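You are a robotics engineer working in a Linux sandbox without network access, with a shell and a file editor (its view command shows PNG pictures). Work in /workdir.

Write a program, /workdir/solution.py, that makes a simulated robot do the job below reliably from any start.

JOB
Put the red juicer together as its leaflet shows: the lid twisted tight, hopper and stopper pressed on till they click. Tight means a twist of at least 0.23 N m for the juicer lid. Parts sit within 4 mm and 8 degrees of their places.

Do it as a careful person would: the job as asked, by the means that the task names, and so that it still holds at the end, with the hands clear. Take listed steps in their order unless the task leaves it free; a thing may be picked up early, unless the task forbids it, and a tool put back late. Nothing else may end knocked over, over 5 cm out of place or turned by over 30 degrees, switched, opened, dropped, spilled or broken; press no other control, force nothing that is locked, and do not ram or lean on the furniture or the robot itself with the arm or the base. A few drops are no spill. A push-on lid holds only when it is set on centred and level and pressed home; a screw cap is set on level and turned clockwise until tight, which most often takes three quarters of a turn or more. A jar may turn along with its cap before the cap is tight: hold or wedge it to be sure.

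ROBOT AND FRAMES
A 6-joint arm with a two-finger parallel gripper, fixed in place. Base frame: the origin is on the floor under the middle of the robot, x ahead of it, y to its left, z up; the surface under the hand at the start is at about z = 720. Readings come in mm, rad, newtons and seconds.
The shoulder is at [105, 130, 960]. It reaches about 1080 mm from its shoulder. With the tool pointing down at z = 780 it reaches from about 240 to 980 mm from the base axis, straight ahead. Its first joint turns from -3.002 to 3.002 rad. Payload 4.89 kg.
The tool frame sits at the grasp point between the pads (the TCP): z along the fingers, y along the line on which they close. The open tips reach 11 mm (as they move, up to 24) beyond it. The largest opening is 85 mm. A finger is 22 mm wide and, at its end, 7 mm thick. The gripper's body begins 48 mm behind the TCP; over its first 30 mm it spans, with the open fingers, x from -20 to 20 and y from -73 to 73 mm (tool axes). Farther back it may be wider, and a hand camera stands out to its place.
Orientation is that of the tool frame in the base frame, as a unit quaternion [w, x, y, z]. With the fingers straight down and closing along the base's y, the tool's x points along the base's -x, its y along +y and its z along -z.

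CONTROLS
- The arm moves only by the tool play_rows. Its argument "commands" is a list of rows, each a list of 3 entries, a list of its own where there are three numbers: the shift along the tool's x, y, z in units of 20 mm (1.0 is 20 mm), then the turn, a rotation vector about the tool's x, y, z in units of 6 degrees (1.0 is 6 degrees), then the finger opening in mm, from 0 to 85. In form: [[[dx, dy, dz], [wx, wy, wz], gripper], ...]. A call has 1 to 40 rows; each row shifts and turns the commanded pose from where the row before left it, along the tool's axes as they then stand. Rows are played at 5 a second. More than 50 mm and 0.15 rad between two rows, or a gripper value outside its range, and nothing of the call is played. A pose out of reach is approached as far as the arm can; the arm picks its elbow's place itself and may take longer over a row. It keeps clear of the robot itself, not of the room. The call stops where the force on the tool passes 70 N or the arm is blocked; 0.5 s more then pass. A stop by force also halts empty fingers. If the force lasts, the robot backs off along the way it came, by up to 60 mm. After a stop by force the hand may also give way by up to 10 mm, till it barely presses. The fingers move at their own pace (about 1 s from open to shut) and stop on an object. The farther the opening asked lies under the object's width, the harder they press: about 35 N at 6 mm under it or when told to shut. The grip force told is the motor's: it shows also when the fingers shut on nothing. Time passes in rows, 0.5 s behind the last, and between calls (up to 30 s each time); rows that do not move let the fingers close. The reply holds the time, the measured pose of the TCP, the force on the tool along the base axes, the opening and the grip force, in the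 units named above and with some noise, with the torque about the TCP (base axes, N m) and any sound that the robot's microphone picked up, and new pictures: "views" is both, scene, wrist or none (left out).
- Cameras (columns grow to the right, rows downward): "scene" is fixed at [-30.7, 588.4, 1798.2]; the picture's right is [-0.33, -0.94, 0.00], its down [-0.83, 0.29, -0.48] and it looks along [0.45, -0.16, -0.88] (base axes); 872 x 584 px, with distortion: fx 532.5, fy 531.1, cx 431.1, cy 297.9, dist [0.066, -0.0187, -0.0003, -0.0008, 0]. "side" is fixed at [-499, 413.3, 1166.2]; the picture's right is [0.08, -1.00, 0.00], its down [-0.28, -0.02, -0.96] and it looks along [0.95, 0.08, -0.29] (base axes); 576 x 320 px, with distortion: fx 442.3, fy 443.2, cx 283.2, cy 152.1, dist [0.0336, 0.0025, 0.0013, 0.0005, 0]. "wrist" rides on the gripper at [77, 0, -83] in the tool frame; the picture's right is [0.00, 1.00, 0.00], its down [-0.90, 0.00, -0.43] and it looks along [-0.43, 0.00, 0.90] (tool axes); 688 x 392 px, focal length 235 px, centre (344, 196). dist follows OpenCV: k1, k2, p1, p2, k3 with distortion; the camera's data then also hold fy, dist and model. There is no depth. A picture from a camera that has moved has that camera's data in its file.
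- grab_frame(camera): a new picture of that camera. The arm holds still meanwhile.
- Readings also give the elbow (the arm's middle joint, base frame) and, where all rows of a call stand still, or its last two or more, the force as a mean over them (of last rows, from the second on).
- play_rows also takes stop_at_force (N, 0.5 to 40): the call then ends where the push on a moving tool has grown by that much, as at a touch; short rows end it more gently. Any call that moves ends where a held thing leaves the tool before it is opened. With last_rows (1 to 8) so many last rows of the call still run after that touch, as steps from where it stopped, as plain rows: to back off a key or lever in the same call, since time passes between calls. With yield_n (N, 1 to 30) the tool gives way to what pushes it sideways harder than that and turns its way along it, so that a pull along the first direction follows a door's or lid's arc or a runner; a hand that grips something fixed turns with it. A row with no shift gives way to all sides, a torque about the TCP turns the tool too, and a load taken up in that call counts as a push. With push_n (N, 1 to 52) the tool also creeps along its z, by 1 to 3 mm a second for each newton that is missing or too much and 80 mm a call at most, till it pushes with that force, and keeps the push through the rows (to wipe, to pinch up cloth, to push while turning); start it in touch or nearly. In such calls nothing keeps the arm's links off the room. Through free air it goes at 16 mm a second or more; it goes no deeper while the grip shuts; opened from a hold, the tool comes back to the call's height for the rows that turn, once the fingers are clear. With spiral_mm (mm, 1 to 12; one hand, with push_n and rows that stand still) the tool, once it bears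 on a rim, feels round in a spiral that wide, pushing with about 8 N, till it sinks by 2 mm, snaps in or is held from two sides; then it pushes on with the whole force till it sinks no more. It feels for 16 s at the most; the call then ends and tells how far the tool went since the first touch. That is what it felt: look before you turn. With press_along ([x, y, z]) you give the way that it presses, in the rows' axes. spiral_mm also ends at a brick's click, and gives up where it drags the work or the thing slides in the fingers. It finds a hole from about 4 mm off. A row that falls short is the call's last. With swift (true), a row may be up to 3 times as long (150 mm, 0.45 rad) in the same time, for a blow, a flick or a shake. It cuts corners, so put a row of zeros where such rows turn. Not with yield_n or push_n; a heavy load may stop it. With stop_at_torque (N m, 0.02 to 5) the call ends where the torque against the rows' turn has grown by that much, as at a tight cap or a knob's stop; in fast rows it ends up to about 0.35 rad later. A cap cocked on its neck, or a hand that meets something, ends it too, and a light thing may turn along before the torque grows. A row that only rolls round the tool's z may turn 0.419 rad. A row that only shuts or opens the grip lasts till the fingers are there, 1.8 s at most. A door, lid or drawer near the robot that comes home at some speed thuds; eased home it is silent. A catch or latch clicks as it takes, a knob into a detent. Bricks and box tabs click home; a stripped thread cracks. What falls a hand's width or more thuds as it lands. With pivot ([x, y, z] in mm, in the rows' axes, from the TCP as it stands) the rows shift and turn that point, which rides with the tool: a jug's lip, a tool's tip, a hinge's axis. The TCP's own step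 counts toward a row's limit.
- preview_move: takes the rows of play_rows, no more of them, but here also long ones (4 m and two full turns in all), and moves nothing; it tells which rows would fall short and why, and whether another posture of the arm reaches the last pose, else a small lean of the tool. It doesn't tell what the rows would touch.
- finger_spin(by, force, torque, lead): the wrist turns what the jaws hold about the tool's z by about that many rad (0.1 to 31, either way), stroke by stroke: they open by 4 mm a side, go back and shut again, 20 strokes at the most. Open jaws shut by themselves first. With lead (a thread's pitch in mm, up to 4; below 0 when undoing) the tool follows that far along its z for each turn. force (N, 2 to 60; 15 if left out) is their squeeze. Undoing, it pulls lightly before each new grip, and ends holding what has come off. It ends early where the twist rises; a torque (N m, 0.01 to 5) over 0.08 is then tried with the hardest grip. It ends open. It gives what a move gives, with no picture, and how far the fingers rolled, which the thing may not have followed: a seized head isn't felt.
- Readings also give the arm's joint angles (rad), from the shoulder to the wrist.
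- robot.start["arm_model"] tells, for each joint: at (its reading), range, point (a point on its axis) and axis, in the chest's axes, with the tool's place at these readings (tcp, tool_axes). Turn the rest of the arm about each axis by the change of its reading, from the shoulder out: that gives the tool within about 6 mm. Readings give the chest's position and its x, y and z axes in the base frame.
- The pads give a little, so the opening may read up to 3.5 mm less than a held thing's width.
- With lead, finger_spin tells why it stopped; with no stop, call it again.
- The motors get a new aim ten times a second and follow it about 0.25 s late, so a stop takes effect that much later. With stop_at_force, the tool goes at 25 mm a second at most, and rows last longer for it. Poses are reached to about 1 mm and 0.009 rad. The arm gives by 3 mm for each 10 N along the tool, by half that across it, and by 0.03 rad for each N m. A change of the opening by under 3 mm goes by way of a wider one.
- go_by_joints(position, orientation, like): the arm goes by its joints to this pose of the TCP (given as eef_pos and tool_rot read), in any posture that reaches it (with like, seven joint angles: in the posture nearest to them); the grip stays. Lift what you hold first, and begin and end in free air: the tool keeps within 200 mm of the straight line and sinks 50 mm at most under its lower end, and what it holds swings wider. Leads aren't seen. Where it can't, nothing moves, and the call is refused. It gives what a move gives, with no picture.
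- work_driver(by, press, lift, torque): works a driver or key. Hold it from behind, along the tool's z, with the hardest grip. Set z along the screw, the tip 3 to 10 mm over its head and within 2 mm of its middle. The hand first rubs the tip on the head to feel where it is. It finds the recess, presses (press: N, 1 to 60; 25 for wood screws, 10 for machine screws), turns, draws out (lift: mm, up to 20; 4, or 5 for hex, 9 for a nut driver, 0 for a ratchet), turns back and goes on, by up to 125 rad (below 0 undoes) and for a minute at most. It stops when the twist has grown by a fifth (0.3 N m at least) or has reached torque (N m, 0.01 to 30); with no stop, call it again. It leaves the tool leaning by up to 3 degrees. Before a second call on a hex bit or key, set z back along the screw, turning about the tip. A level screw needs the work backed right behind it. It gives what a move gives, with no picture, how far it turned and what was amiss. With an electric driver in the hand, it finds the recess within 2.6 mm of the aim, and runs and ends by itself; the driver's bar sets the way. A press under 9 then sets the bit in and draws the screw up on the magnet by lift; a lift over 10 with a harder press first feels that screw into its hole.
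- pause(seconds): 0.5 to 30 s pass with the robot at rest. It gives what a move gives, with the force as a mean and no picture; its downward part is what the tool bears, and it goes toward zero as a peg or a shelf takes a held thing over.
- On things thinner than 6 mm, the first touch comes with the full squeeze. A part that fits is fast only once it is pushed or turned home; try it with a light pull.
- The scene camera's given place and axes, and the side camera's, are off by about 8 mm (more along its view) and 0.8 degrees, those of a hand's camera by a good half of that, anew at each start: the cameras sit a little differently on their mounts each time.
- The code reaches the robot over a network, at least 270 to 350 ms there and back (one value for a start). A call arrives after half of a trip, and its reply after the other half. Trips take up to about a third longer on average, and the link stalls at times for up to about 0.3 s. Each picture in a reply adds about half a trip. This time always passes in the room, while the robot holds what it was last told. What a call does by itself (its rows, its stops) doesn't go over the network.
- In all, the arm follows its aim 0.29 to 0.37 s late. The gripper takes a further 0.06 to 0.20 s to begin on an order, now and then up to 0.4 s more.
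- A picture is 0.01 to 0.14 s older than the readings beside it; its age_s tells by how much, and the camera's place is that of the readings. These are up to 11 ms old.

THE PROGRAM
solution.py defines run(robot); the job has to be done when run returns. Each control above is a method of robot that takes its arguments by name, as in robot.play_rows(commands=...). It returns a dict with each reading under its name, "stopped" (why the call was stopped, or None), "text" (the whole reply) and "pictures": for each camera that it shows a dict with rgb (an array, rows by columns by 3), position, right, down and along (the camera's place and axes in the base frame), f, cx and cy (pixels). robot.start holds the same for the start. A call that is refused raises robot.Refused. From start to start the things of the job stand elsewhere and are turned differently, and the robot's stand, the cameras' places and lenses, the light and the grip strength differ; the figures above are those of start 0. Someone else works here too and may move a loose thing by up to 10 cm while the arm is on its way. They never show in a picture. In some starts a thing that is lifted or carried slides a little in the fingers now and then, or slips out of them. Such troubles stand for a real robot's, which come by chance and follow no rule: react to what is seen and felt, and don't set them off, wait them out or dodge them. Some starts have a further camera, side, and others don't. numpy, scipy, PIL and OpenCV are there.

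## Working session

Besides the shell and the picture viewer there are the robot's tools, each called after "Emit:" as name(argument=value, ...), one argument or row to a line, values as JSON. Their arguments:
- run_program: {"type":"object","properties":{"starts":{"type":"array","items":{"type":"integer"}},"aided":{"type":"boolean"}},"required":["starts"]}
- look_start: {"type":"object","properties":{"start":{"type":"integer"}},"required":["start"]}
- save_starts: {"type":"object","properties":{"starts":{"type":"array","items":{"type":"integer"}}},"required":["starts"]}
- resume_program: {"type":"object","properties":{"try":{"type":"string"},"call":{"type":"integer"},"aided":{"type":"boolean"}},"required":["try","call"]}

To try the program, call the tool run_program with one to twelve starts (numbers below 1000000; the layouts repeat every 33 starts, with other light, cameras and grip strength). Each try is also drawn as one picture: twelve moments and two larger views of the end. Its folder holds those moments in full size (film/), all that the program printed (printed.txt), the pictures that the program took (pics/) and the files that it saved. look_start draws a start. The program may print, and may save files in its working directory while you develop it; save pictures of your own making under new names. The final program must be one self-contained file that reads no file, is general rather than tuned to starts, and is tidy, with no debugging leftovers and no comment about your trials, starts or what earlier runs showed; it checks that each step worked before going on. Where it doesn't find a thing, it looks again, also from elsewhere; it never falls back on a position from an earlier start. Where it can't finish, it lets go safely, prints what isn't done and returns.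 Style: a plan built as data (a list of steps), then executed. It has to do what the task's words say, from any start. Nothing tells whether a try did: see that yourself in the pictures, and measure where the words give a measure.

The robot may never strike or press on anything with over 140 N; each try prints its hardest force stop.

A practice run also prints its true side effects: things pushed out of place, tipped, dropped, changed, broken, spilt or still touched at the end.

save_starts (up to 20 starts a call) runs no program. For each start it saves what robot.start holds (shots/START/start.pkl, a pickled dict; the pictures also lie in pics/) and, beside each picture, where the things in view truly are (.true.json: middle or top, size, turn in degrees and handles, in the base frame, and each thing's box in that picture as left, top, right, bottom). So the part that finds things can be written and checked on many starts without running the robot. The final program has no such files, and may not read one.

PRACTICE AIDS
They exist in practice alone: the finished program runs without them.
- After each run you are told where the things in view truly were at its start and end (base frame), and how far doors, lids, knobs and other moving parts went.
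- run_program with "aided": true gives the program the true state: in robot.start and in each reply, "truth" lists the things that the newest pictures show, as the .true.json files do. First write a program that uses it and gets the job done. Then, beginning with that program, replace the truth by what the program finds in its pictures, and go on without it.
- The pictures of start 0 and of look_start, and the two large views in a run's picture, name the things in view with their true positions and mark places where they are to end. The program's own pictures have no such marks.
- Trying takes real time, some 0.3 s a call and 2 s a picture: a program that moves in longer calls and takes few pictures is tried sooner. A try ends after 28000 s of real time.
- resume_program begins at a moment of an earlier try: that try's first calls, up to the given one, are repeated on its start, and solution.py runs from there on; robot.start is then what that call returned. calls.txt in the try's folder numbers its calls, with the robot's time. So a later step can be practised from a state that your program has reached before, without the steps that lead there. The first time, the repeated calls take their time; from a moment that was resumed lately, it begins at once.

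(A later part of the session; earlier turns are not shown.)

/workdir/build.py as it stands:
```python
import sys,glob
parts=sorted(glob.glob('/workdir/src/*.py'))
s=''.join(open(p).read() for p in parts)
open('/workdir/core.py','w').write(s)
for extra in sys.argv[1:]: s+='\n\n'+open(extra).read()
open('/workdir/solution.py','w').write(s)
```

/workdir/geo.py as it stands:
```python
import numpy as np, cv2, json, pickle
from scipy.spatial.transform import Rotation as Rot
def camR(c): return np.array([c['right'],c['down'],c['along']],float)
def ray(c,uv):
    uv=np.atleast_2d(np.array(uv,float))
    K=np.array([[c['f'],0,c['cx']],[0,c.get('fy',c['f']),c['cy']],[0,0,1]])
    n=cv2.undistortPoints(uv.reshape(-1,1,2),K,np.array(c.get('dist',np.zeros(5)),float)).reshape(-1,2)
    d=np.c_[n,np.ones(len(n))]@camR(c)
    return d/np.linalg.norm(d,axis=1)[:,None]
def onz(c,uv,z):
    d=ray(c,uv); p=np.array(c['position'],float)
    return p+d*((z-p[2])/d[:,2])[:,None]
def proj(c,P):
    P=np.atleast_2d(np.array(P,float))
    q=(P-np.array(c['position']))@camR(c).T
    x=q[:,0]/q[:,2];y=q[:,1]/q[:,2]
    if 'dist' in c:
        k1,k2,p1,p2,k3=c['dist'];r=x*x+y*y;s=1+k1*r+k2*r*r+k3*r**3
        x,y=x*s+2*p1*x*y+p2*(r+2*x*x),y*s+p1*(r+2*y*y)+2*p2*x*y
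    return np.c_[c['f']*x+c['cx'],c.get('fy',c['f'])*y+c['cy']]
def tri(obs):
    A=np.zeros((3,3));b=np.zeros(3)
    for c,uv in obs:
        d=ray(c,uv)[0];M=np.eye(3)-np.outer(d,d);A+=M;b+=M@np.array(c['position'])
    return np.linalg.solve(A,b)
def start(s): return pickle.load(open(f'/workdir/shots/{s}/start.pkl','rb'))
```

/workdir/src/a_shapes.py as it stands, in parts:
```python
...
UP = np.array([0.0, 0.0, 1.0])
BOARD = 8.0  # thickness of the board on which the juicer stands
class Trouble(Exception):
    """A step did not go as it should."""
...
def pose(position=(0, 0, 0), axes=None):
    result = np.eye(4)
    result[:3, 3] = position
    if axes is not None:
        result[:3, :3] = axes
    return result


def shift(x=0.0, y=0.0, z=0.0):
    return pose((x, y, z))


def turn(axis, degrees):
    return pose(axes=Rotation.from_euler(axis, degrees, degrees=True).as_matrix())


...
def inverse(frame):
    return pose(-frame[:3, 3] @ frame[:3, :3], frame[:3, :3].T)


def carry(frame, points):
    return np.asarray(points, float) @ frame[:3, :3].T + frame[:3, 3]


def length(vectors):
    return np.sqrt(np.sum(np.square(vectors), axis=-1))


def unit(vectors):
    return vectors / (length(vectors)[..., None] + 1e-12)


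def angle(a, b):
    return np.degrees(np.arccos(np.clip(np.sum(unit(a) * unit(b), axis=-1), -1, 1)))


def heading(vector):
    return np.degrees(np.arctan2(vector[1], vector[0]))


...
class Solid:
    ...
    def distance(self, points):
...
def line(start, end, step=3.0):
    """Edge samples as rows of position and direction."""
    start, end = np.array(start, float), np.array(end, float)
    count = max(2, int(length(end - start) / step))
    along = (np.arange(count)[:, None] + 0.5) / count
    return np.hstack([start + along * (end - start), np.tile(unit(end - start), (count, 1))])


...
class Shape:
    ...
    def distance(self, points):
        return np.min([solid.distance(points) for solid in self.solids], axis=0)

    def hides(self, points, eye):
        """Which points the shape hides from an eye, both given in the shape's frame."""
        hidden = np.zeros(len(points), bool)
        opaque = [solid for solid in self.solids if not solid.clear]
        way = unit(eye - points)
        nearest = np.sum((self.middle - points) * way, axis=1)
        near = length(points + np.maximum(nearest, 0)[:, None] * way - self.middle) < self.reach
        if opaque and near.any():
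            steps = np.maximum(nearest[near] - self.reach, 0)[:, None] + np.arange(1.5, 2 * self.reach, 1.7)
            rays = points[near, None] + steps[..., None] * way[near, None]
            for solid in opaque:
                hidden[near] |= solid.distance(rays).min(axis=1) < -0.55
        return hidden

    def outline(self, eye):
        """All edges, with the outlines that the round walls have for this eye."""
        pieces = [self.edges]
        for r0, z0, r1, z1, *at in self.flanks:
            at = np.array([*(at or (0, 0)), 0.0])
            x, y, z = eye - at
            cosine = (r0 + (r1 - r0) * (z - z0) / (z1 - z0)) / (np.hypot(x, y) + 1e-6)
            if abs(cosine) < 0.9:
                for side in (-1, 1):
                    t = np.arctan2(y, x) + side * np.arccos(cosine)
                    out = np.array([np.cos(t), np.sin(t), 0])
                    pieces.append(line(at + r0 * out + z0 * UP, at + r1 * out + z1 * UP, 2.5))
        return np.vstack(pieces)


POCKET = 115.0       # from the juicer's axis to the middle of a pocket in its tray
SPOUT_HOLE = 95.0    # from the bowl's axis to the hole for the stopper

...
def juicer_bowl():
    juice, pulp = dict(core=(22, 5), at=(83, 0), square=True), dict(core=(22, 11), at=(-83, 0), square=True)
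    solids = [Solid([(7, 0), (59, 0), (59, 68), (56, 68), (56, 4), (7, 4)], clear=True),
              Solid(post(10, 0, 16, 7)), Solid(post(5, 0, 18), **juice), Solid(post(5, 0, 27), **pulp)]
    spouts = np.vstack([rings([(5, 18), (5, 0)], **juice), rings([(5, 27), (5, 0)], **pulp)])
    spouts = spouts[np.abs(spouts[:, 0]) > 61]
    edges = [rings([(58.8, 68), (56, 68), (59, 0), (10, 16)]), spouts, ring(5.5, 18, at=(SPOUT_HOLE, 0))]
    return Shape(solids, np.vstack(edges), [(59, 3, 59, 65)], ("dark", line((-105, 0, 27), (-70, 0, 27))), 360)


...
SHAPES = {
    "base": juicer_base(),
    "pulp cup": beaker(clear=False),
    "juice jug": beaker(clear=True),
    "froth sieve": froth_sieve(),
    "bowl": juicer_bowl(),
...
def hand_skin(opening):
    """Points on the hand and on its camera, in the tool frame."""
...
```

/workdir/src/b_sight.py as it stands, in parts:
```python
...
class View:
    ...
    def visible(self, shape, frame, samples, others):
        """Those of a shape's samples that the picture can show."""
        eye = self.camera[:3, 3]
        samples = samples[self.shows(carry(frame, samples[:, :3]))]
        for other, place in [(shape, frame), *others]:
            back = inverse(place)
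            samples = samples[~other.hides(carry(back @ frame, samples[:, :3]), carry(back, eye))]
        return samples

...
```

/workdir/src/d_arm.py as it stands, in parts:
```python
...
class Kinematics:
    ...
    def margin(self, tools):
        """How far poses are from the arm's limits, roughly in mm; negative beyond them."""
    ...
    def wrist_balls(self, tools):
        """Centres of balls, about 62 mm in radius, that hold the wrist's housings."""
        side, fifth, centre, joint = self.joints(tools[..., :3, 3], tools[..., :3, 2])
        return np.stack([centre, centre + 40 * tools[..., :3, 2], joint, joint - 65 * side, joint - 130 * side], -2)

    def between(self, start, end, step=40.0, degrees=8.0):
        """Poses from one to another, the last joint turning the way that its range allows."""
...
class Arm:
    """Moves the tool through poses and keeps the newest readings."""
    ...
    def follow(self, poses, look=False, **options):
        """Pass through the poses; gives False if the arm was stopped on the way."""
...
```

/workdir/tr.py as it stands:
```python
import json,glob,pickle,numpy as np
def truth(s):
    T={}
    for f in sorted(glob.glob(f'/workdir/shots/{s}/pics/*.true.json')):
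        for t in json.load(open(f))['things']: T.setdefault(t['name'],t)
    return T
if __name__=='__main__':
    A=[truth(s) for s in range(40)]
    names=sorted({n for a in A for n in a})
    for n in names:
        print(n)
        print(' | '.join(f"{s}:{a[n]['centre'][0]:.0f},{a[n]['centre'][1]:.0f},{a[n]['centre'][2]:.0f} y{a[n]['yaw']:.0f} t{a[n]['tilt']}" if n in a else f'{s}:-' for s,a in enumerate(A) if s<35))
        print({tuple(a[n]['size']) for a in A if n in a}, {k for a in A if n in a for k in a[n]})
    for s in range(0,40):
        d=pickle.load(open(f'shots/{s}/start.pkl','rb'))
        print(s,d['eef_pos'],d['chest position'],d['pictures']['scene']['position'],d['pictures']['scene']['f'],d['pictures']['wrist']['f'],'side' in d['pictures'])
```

View /workdir/v/a.png

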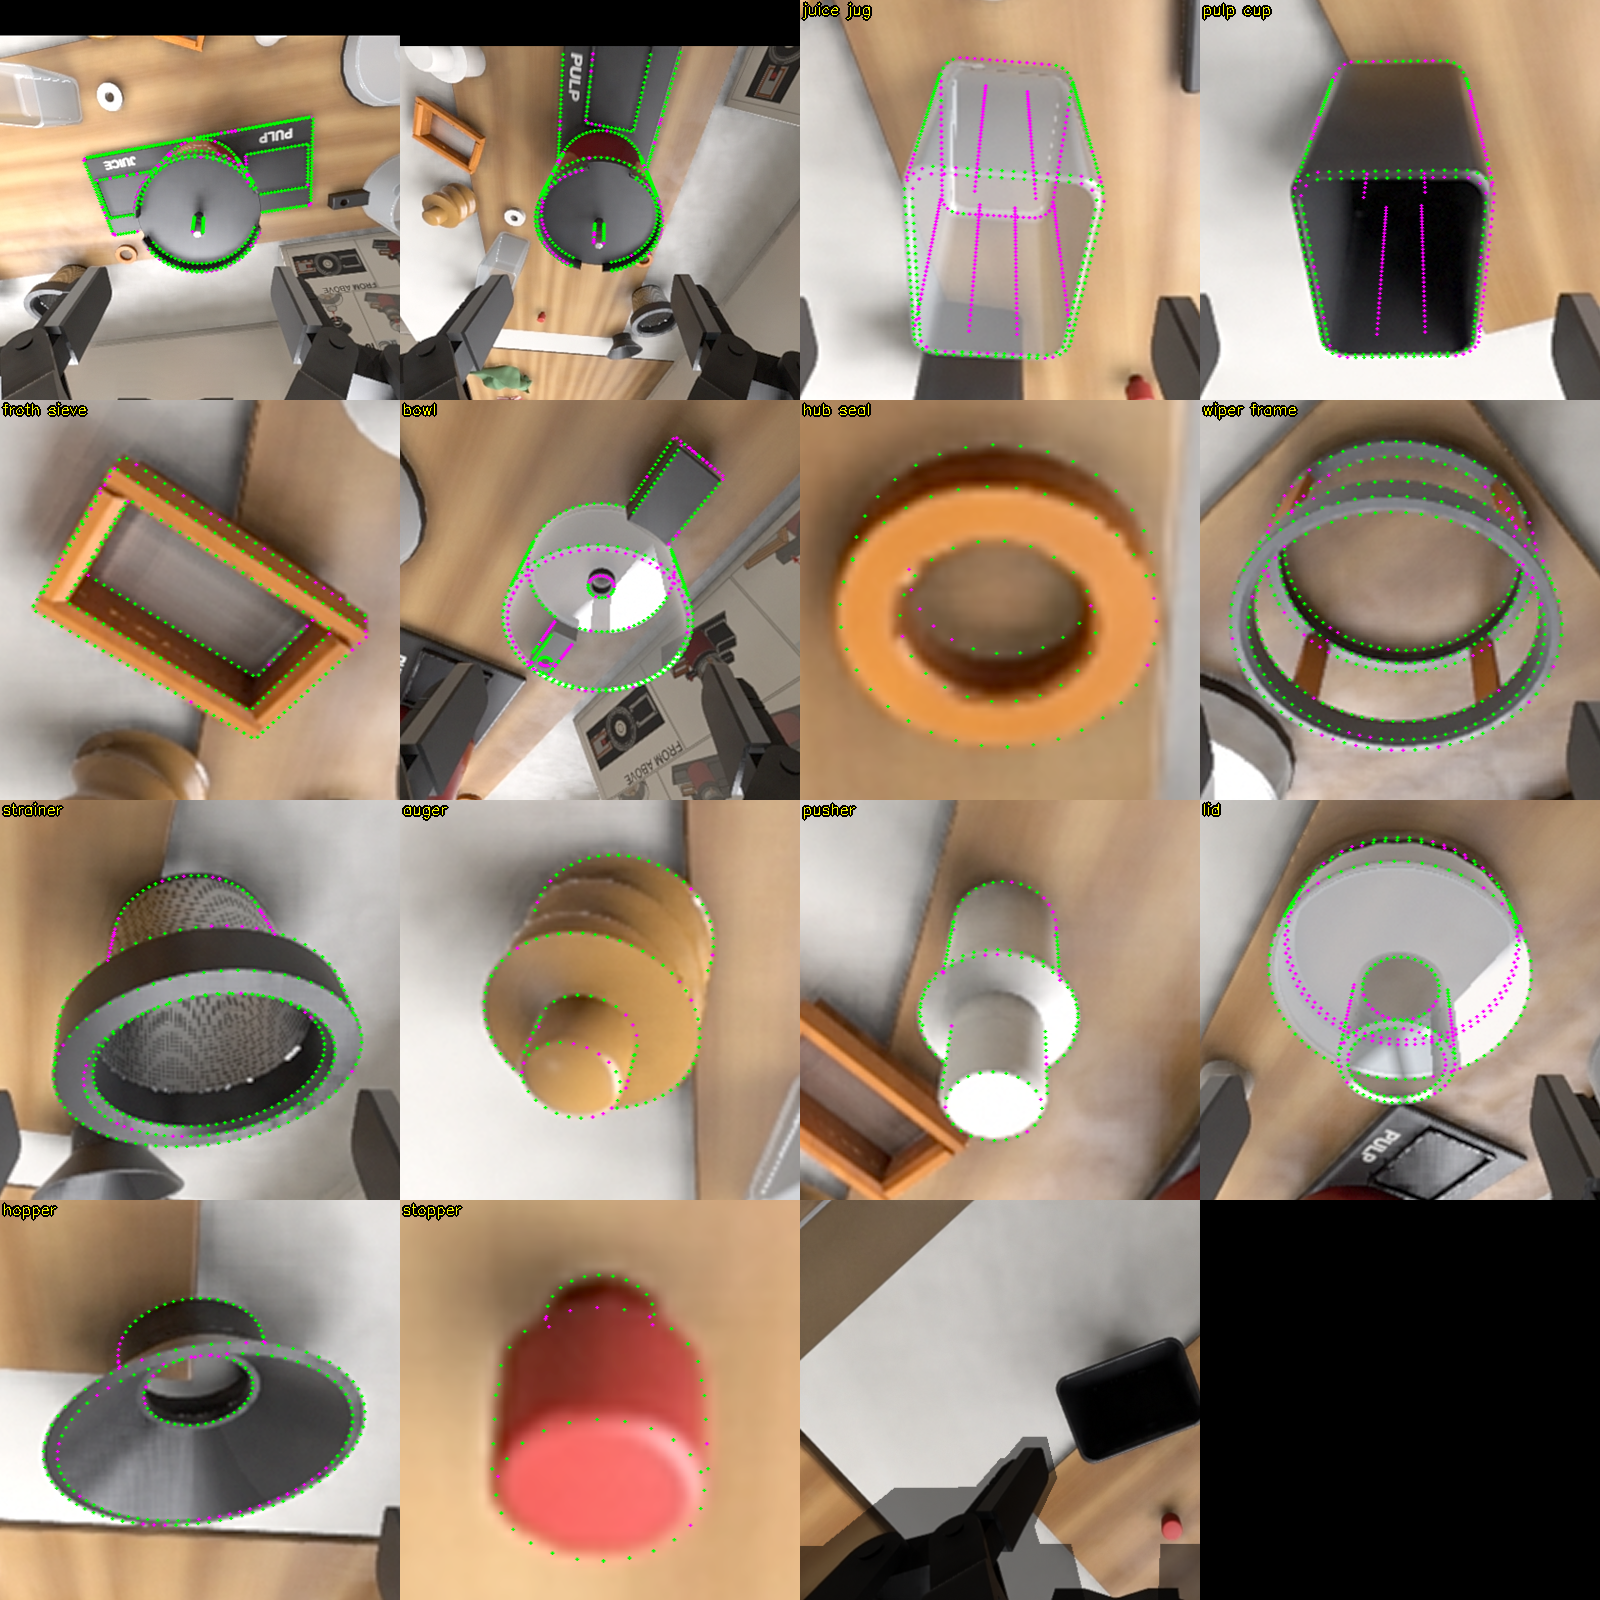

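```bash
cd /workdir; python3 - <<'E'
from geo import *
u=np.array([.7071,-.7071,0]);v=np.array([.7071,.7071,0])
def vz(obs):
    A=[];B=[]
    for s,cam,uv,O in obs:
        c=start(s)['pictures'][cam];d=ray(c,uv)[0];p=c['position']-[*O,0]
        n=np.array([d[2],-d@v]);A.append(n);B.append(n@[p@v,p[2]])
    return np.linalg.lstsq(np.array(A),np.array(B),rcond=None)[0].round()
c=start(0)['pictures']['scene'];O=np.array([571,402,0])
for uv in [(403,73),(670,160),(112,450),(220,458),(335,290)]:
    p=onz(c,[uv],720)[0]-O;print(uv,p@u,p@v)
print('sill top front',vz([(0,'scene',(300,118),(571,402)),(0,'side',(330,78),(571,402))]))
ims=[]
for s,cam in ((0,'scene'),(0,'side'),(3,'scene')):
    c=start(s)['pictures'][cam];im=c['rgb'][...,::-1].copy();O=np.array([571,402,0] if s==0 else [501,543,0])
    for (vv,z),col in (((330,720),(0,0,255)),((330,900),(0,255,0)),((290,900),(255,0,0))):
        for p in proj(c,[O+u*k+v*vv+[0,0,z] for k in range(-100,600,20)]): cv2.circle(im,(int(p[0]),int(p[1])),1,col,-1)
    ims.append(cv2.resize(im,(int(im.shape[1]*400/im.shape[0]),400)))
cv2.imwrite('v/a.png',np.hstack(ims))
E
```

```text
(403, 73) 630.0430468214819 365.86850068262237
(670, 160) 626.7805602264701 -429.0847027373475
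(112, 450) -598.1676694749214 377.40880136341775
(220, 458) -524.0539296861343 179.78745159733265
(335, 290) -100.02258013808218 172.35066312709083
sill top front [348. 970.]
```

View /workdir/v/a.png

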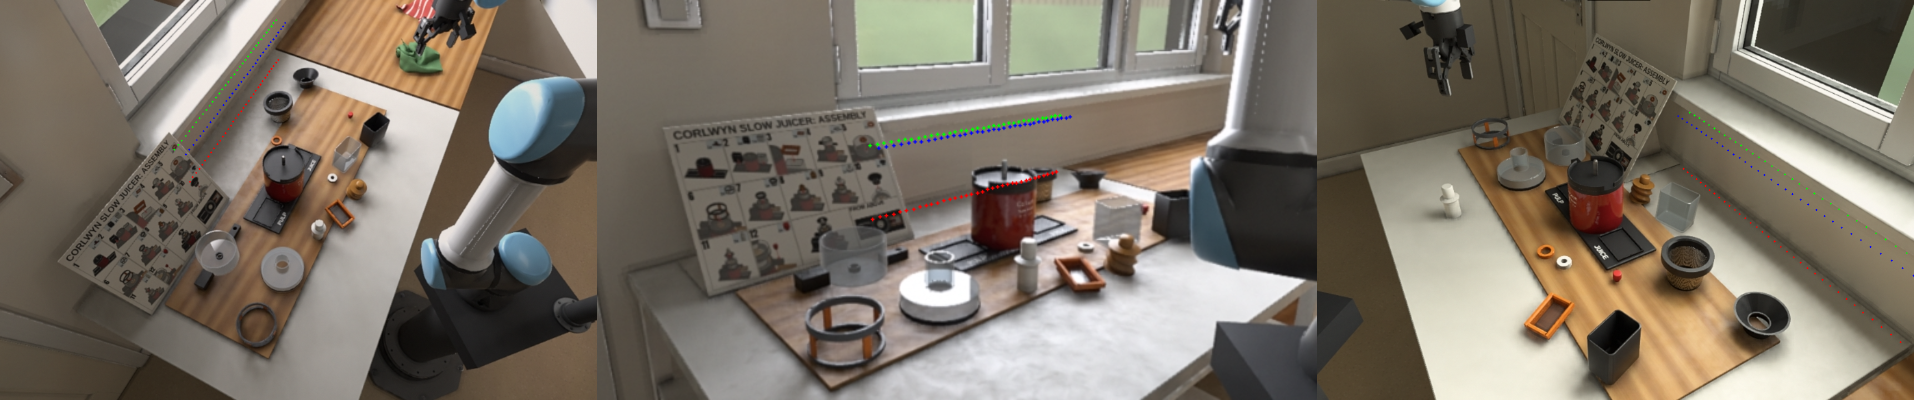

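```bash
cd /workdir; python3 - <<'E'
import re
s=open('src/a_shapes.py').read()
s=s.replace('''    def hides(self, points, eye):
        """Which points the shape hides from an eye, both given in the shape's frame."""
        hidden = np.zeros(len(points), bool)
        opaque = [solid for solid in self.solids if not solid.clear]
''','''    def hides(self, points, eye, own=False):
        """Which points the shape hides from an eye, both in its frame. Clear walls hide only its own."""
        hidden = np.zeros(len(points), bool)
        opaque = [solid for solid in self.solids if own or not solid.clear]
''')
s=s.replace('''                    pieces.append(line(at + r0''','''                    if np.all(out * at >= 0):
                        pieces.append(line(at + r0''')
s=s.replace("at=(83, 0)","at=(85, 0)").replace("dict(core=(22, 5)","dict(core=(22.3, 5)").replace("core=(22, 11), at=(-83, 0)","core=(21, 11), at=(-81.5, 0)").replace("SPOUT_HOLE = 95.0","SPOUT_HOLE = 97.3")
open('src/a_shapes.py','w').write(s)
s=open('src/b_sight.py').read()
s=s.replace("carry(back, eye))]","carry(back, eye), other is shape)]")
open('src/b_sight.py','w').write(s)
E
cat > src/e_room.py <<'E'


# ---------------------------------------------------------------- what stands where

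class Room:
    """The table, the things on it, and the leaflet and wall behind the juicer."""

    def __init__(self):
        self.board = 720.0 + BOARD
        self.places = {}

    def others(self, name, within=330.0):
        """Shapes and poses of the known things that stand near this one."""
        here = self.places[name][:3, 3]
        return [(SHAPES[other], place) for other, place in self.places.items()
                if other != name and length(place[:2, 3] - here[:2]) < within]

    def clearance(self, points, skip=(), floor=None, enough=40.0):
        """The distance of each point from the nearest obstacle, up to `enough`."""
        gaps = np.minimum(points[..., 2] - (self.board if floor is None else floor), enough)
        if "base" in self.places:
            along, behind, up = np.moveaxis(carry(inverse(self.places["base"]), points), -1, 0)
            leaflet = np.max([0.89 * (170 + 0.5 * up - behind), along + 90, up - 275], axis=0)
            gaps = np.minimum(gaps, np.minimum(leaflet, 330 - behind))
        for name, place in self.places.items():
            shape = SHAPES[name]
            if name not in skip:
                near = length(points - carry(place, shape.middle)) < shape.reach + enough
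                if near.any():
                    gaps[near] = np.minimum(gaps[near], shape.distance(carry(inverse(place), points[near])))
        return gaps


def spread_out(tools, points):
    """Points of the tool frame as they lie at each of several tool poses."""
    return points @ np.swapaxes(tools[:, :3, :3], 1, 2) + tools[:, None, :3, 3]


class Pilot:
    """Takes the hand, and what it carries, about the room without touching anything."""

    def __init__(self, arm, room):
        self.arm, self.room, self.kinematics = arm, room, arm.kinematics
        self.load = np.zeros((0, 3))

    def room_for(self, tools, body, **options):
        """The least gap between the room and the hand or wrist at each tool pose."""
        hand = self.room.clearance(spread_out(tools, body), **options).min(axis=1)
        wrist = self.room.clearance(self.kinematics.wrist_balls(tools), enough=110).min(axis=1) - 62
        return np.minimum(hand, wrist)

    def raised(self, tool, height):
        """The pose lifted to a height, and drawn in as far as the arm needs for that."""
        position, roll = tool[:3, 3].copy(), self.kinematics.roll(tool)
        position[2] = max(position[2], height)
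        for _ in range(30):
            lifted = self.kinematics.tool(position, tool[:3, 2], roll)
            if self.kinematics.margin(lifted) > 0 or length(position[:2]) < 600:
                break
            position[:2] -= 10 * unit(position[:2])
        return lifted

    def route(self, start, end):
        """The lowest clear way between two poses."""
        body = np.vstack([hand_skin(self.arm.opening)[::2], self.load[::2]])
        ends = self.room_for(np.array([start, end]), body)
        best, best_gap = None, -np.inf
        lowest = min(start[2, 3], end[2, 3])
        for height in [0, *np.arange(lowest + 30, self.room.board + 520, 35)]:
            corners = [start, self.raised(start, height), self.raised(end, height), end] if height else [start, end]
            poses = [p for a, b in zip(corners, corners[1:]) if not np.allclose(a, b, atol=0.01)
                     for p in self.kinematics.between(a, b)] or [end]
            tools = np.array(poses)
            tools = np.concatenate([tools, (tools + np.array([start, *poses[:-1]])) / 2])
            reach = self.kinematics.margin(tools).min() - min(self.kinematics.margin(start), 0)
            wanted = np.min([28 + 0 * tools[:, 0, 0]] + [gap - 2 + 0.3 * length(tools[:, :3, 3] - tool[:3, 3])
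                                                         for gap, tool in zip(ends, (start, end))], axis=0)
            gap = min((self.room_for(tools, body) - wanted).min(), reach + 5)
            if gap > best_gap:
                best, best_gap = poses, gap
            if gap >= 0:
                break
        if best_gap < -12:
            raise Trouble("there is no clear way for the hand")
        return best

    def travel(self, target, look=False):
        if not self.arm.follow(self.route(self.arm.aim, target), look=look):
            raise Trouble(f"the arm was stopped on its way ({self.arm.stopped})")
        return self.arm.view

    def viewpoint(self, point, distance, wanted=None, unlike=()):
        """A pose to see a point from: along `wanted` if it can be, and from elsewhere than before."""
        outward = unit(np.append(point[:2] - self.kinematics.foot[:2], 0))
        rolls = np.arange(-150, 151, 15)
        tools = []
        for lean in np.radians([-20, -10, 0, 12, 24, 36, 48]):
            level = self.kinematics.tool(point, np.sin(lean) * outward - np.cos(lean) * UP, 0)
            for roll in rolls:
                tool = level @ turn("z", roll)
                camera = tool @ self.arm.mount
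                tools.append(shift(*(point - distance * camera[:3, 2] - camera[:3, 3])) @ tool)
        tools = np.array(tools)
        tools = tools[self.kinematics.margin(tools) > 6]
        if not len(tools):
            raise Trouble("a place is out of the camera's reach")
        sights = tools[:, :3, :3] @ self.arm.mount[:3, 2]
        costs = 0.06 * np.abs(self.kinematics.roll(tools) - self.kinematics.roll(self.arm.aim))
        costs += 0.15 * angle(tools[:, :3, 2], -UP)
        costs += 0.8 * np.maximum(angle(sights, -UP) - 28, 0) if wanted is None else angle(sights, wanted)
        for view in unlike:
            costs += 1.5 * np.maximum(38 - angle(sights, point - view.camera[:3, 3]), 0)
        body = np.vstack([hand_skin(self.arm.opening)[::2], self.load[::2]])
        for index in np.argsort(costs):
            if self.room_for(tools[index][None], body)[0] > 22:
                return tools[index]
        if distance > 400:
            raise Trouble("a place can't be looked at")
        return self.viewpoint(point, distance + 40, wanted, unlike)

    def look_at(self, point, distance, wanted=None, unlike=()):
        return self.travel(self.viewpoint(np.array(point, float), distance, wanted, unlike), look=True)
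E
cat > collect.py <<'E'
import pickle
NAMES={'juicer bowl':'bowl','strainer cone':'strainer','juicer auger':'auger','food pusher':'pusher','juicer lid':'lid','feed hopper':'hopper','drip stopper':'stopper','juicer base':'base'}
def run(robot):
    arm=Arm(robot);room=Room();pilot=Pilot(arm,room);out=[];truth={}
    def rec(tag):
        r=arm.reply;out.append((tag,r['pictures']['wrist'],r['eef_pos'],arm.width))
        for t in r.get('truth',[]): truth.setdefault(NAMES.get(t['name'],t['name']),t)
    rec('start')
    for az in (20,):
        a=np.radians(az);pilot.travel(arm.kinematics.tool(np.array([560*np.cos(a),560*np.sin(a),1130]),-UP,0),look=True);rec('start')
    ring=truth.get('packing ring')
    b=truth.get('base')
    if b is None:
        bw=truth['bowl'];yaw=-90 if abs(bw['yaw']+90)<1 else -45
        B=shift(*bw['centre'][:2],728)@turn('z',yaw)@shift(308,-65,0)
    else: B=shift(*b['centre'][:2],728)@turn('z',b['yaw'])
    room.places['base']=B
    for n,t in truth.items():
        if n in SHAPES and n!='base': room.places[n]=shift(*t['centre'][:2],t['centre'][2]-(SHAPES[n].height/2 if t['tilt']<45 else 20))@turn('z',t['yaw'])
    try:
        for u in (-420,-210,0,210,420):
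            pilot.look_at(carry(B,[u,-30,0]),370,B[:3,:3]@[0,.2,-1]);rec('survey')
        for w,d in (([-.5,.15,-1],250),([0,.05,-1],330),([0,.9,-1],220),([.5,.15,-1],250),([.3,-.4,-1],220)):
            pilot.look_at(carry(B,[0,0,90]),d,B[:3,:3]@w);rec('base')
        for n in sorted((n for n in room.places if n!='base'),key=lambda n:heading(room.places[n][:3,3])):
            p=np.array(truth[n]['centre'])+np.r_[np.random.randn(2)*3,0]
            v=pilot.look_at(p,130+1.0*SHAPES[n].reach);rec(n)
            pilot.look_at(p,130+1.0*SHAPES[n].reach,unlike=[v]);rec(n)
    except Trouble as e: print('TROUBLE',e)
    pickle.dump((out,truth),open('data.pkl','wb'))
E
cat > fake.py <<'E'
"""kinematic stand-in, to catch slips of the pen before a real try"""
import numpy as np,pickle,json,sys
from scipy.spatial.transform import Rotation as Rot
import tr
class Fake:
    def __init__(s,k):
        s.start=pickle.load(open(f'/workdir/shots/{k}/start.pkl','rb'));s.start['truth']=list(tr.truth(k).values());s.n=0
        q=s.start['tool_rot'];s.R=Rot.from_quat([*q[1:],q[0]]).as_matrix();s.p=np.array(s.start['eef_pos'])
    def play_rows(s,commands,views='none',**k):
        assert 1<=len(commands)<=40
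        for d,w,g in commands:
            assert np.linalg.norm(d)*20<=50 and np.radians(np.linalg.norm(w)*6)<=.15
            s.p=s.p+s.R@np.array(d)*20;s.R=s.R@Rot.from_rotvec(np.radians(w)*6).as_matrix();s.n+=1
        q=Rot.from_matrix(s.R).as_quat();r=dict(s.start,eef_pos=s.p.tolist(),tool_rot=[q[3],*q[:3]],pictures={})
        if views=='wrist':
            A=s.R@np.array([[0, -0.9028, -0.4301], [1, 0, 0], [0, -0.4301, 0.9028]])
            r['pictures']={'wrist':dict(s.start['pictures']['wrist'],right=A[:,0],down=A[:,1],along=A[:,2])}
        return r
if __name__=='__main__':
    import solution,time
    for k in map(int,sys.argv[1:]):
        f=Fake(k);t=time.time();solution.run(f);print(k,f.n,round(time.time()-t,1))
E
python3 build.py collect.py; python3 fake.py 0 4 5 6 20 32; rm -f data.pkl
```

```text
0 462 1.3
4 430 1.5
5 436 1.7
6 470 1.5
20 445 1.7
32 491 1.5
```

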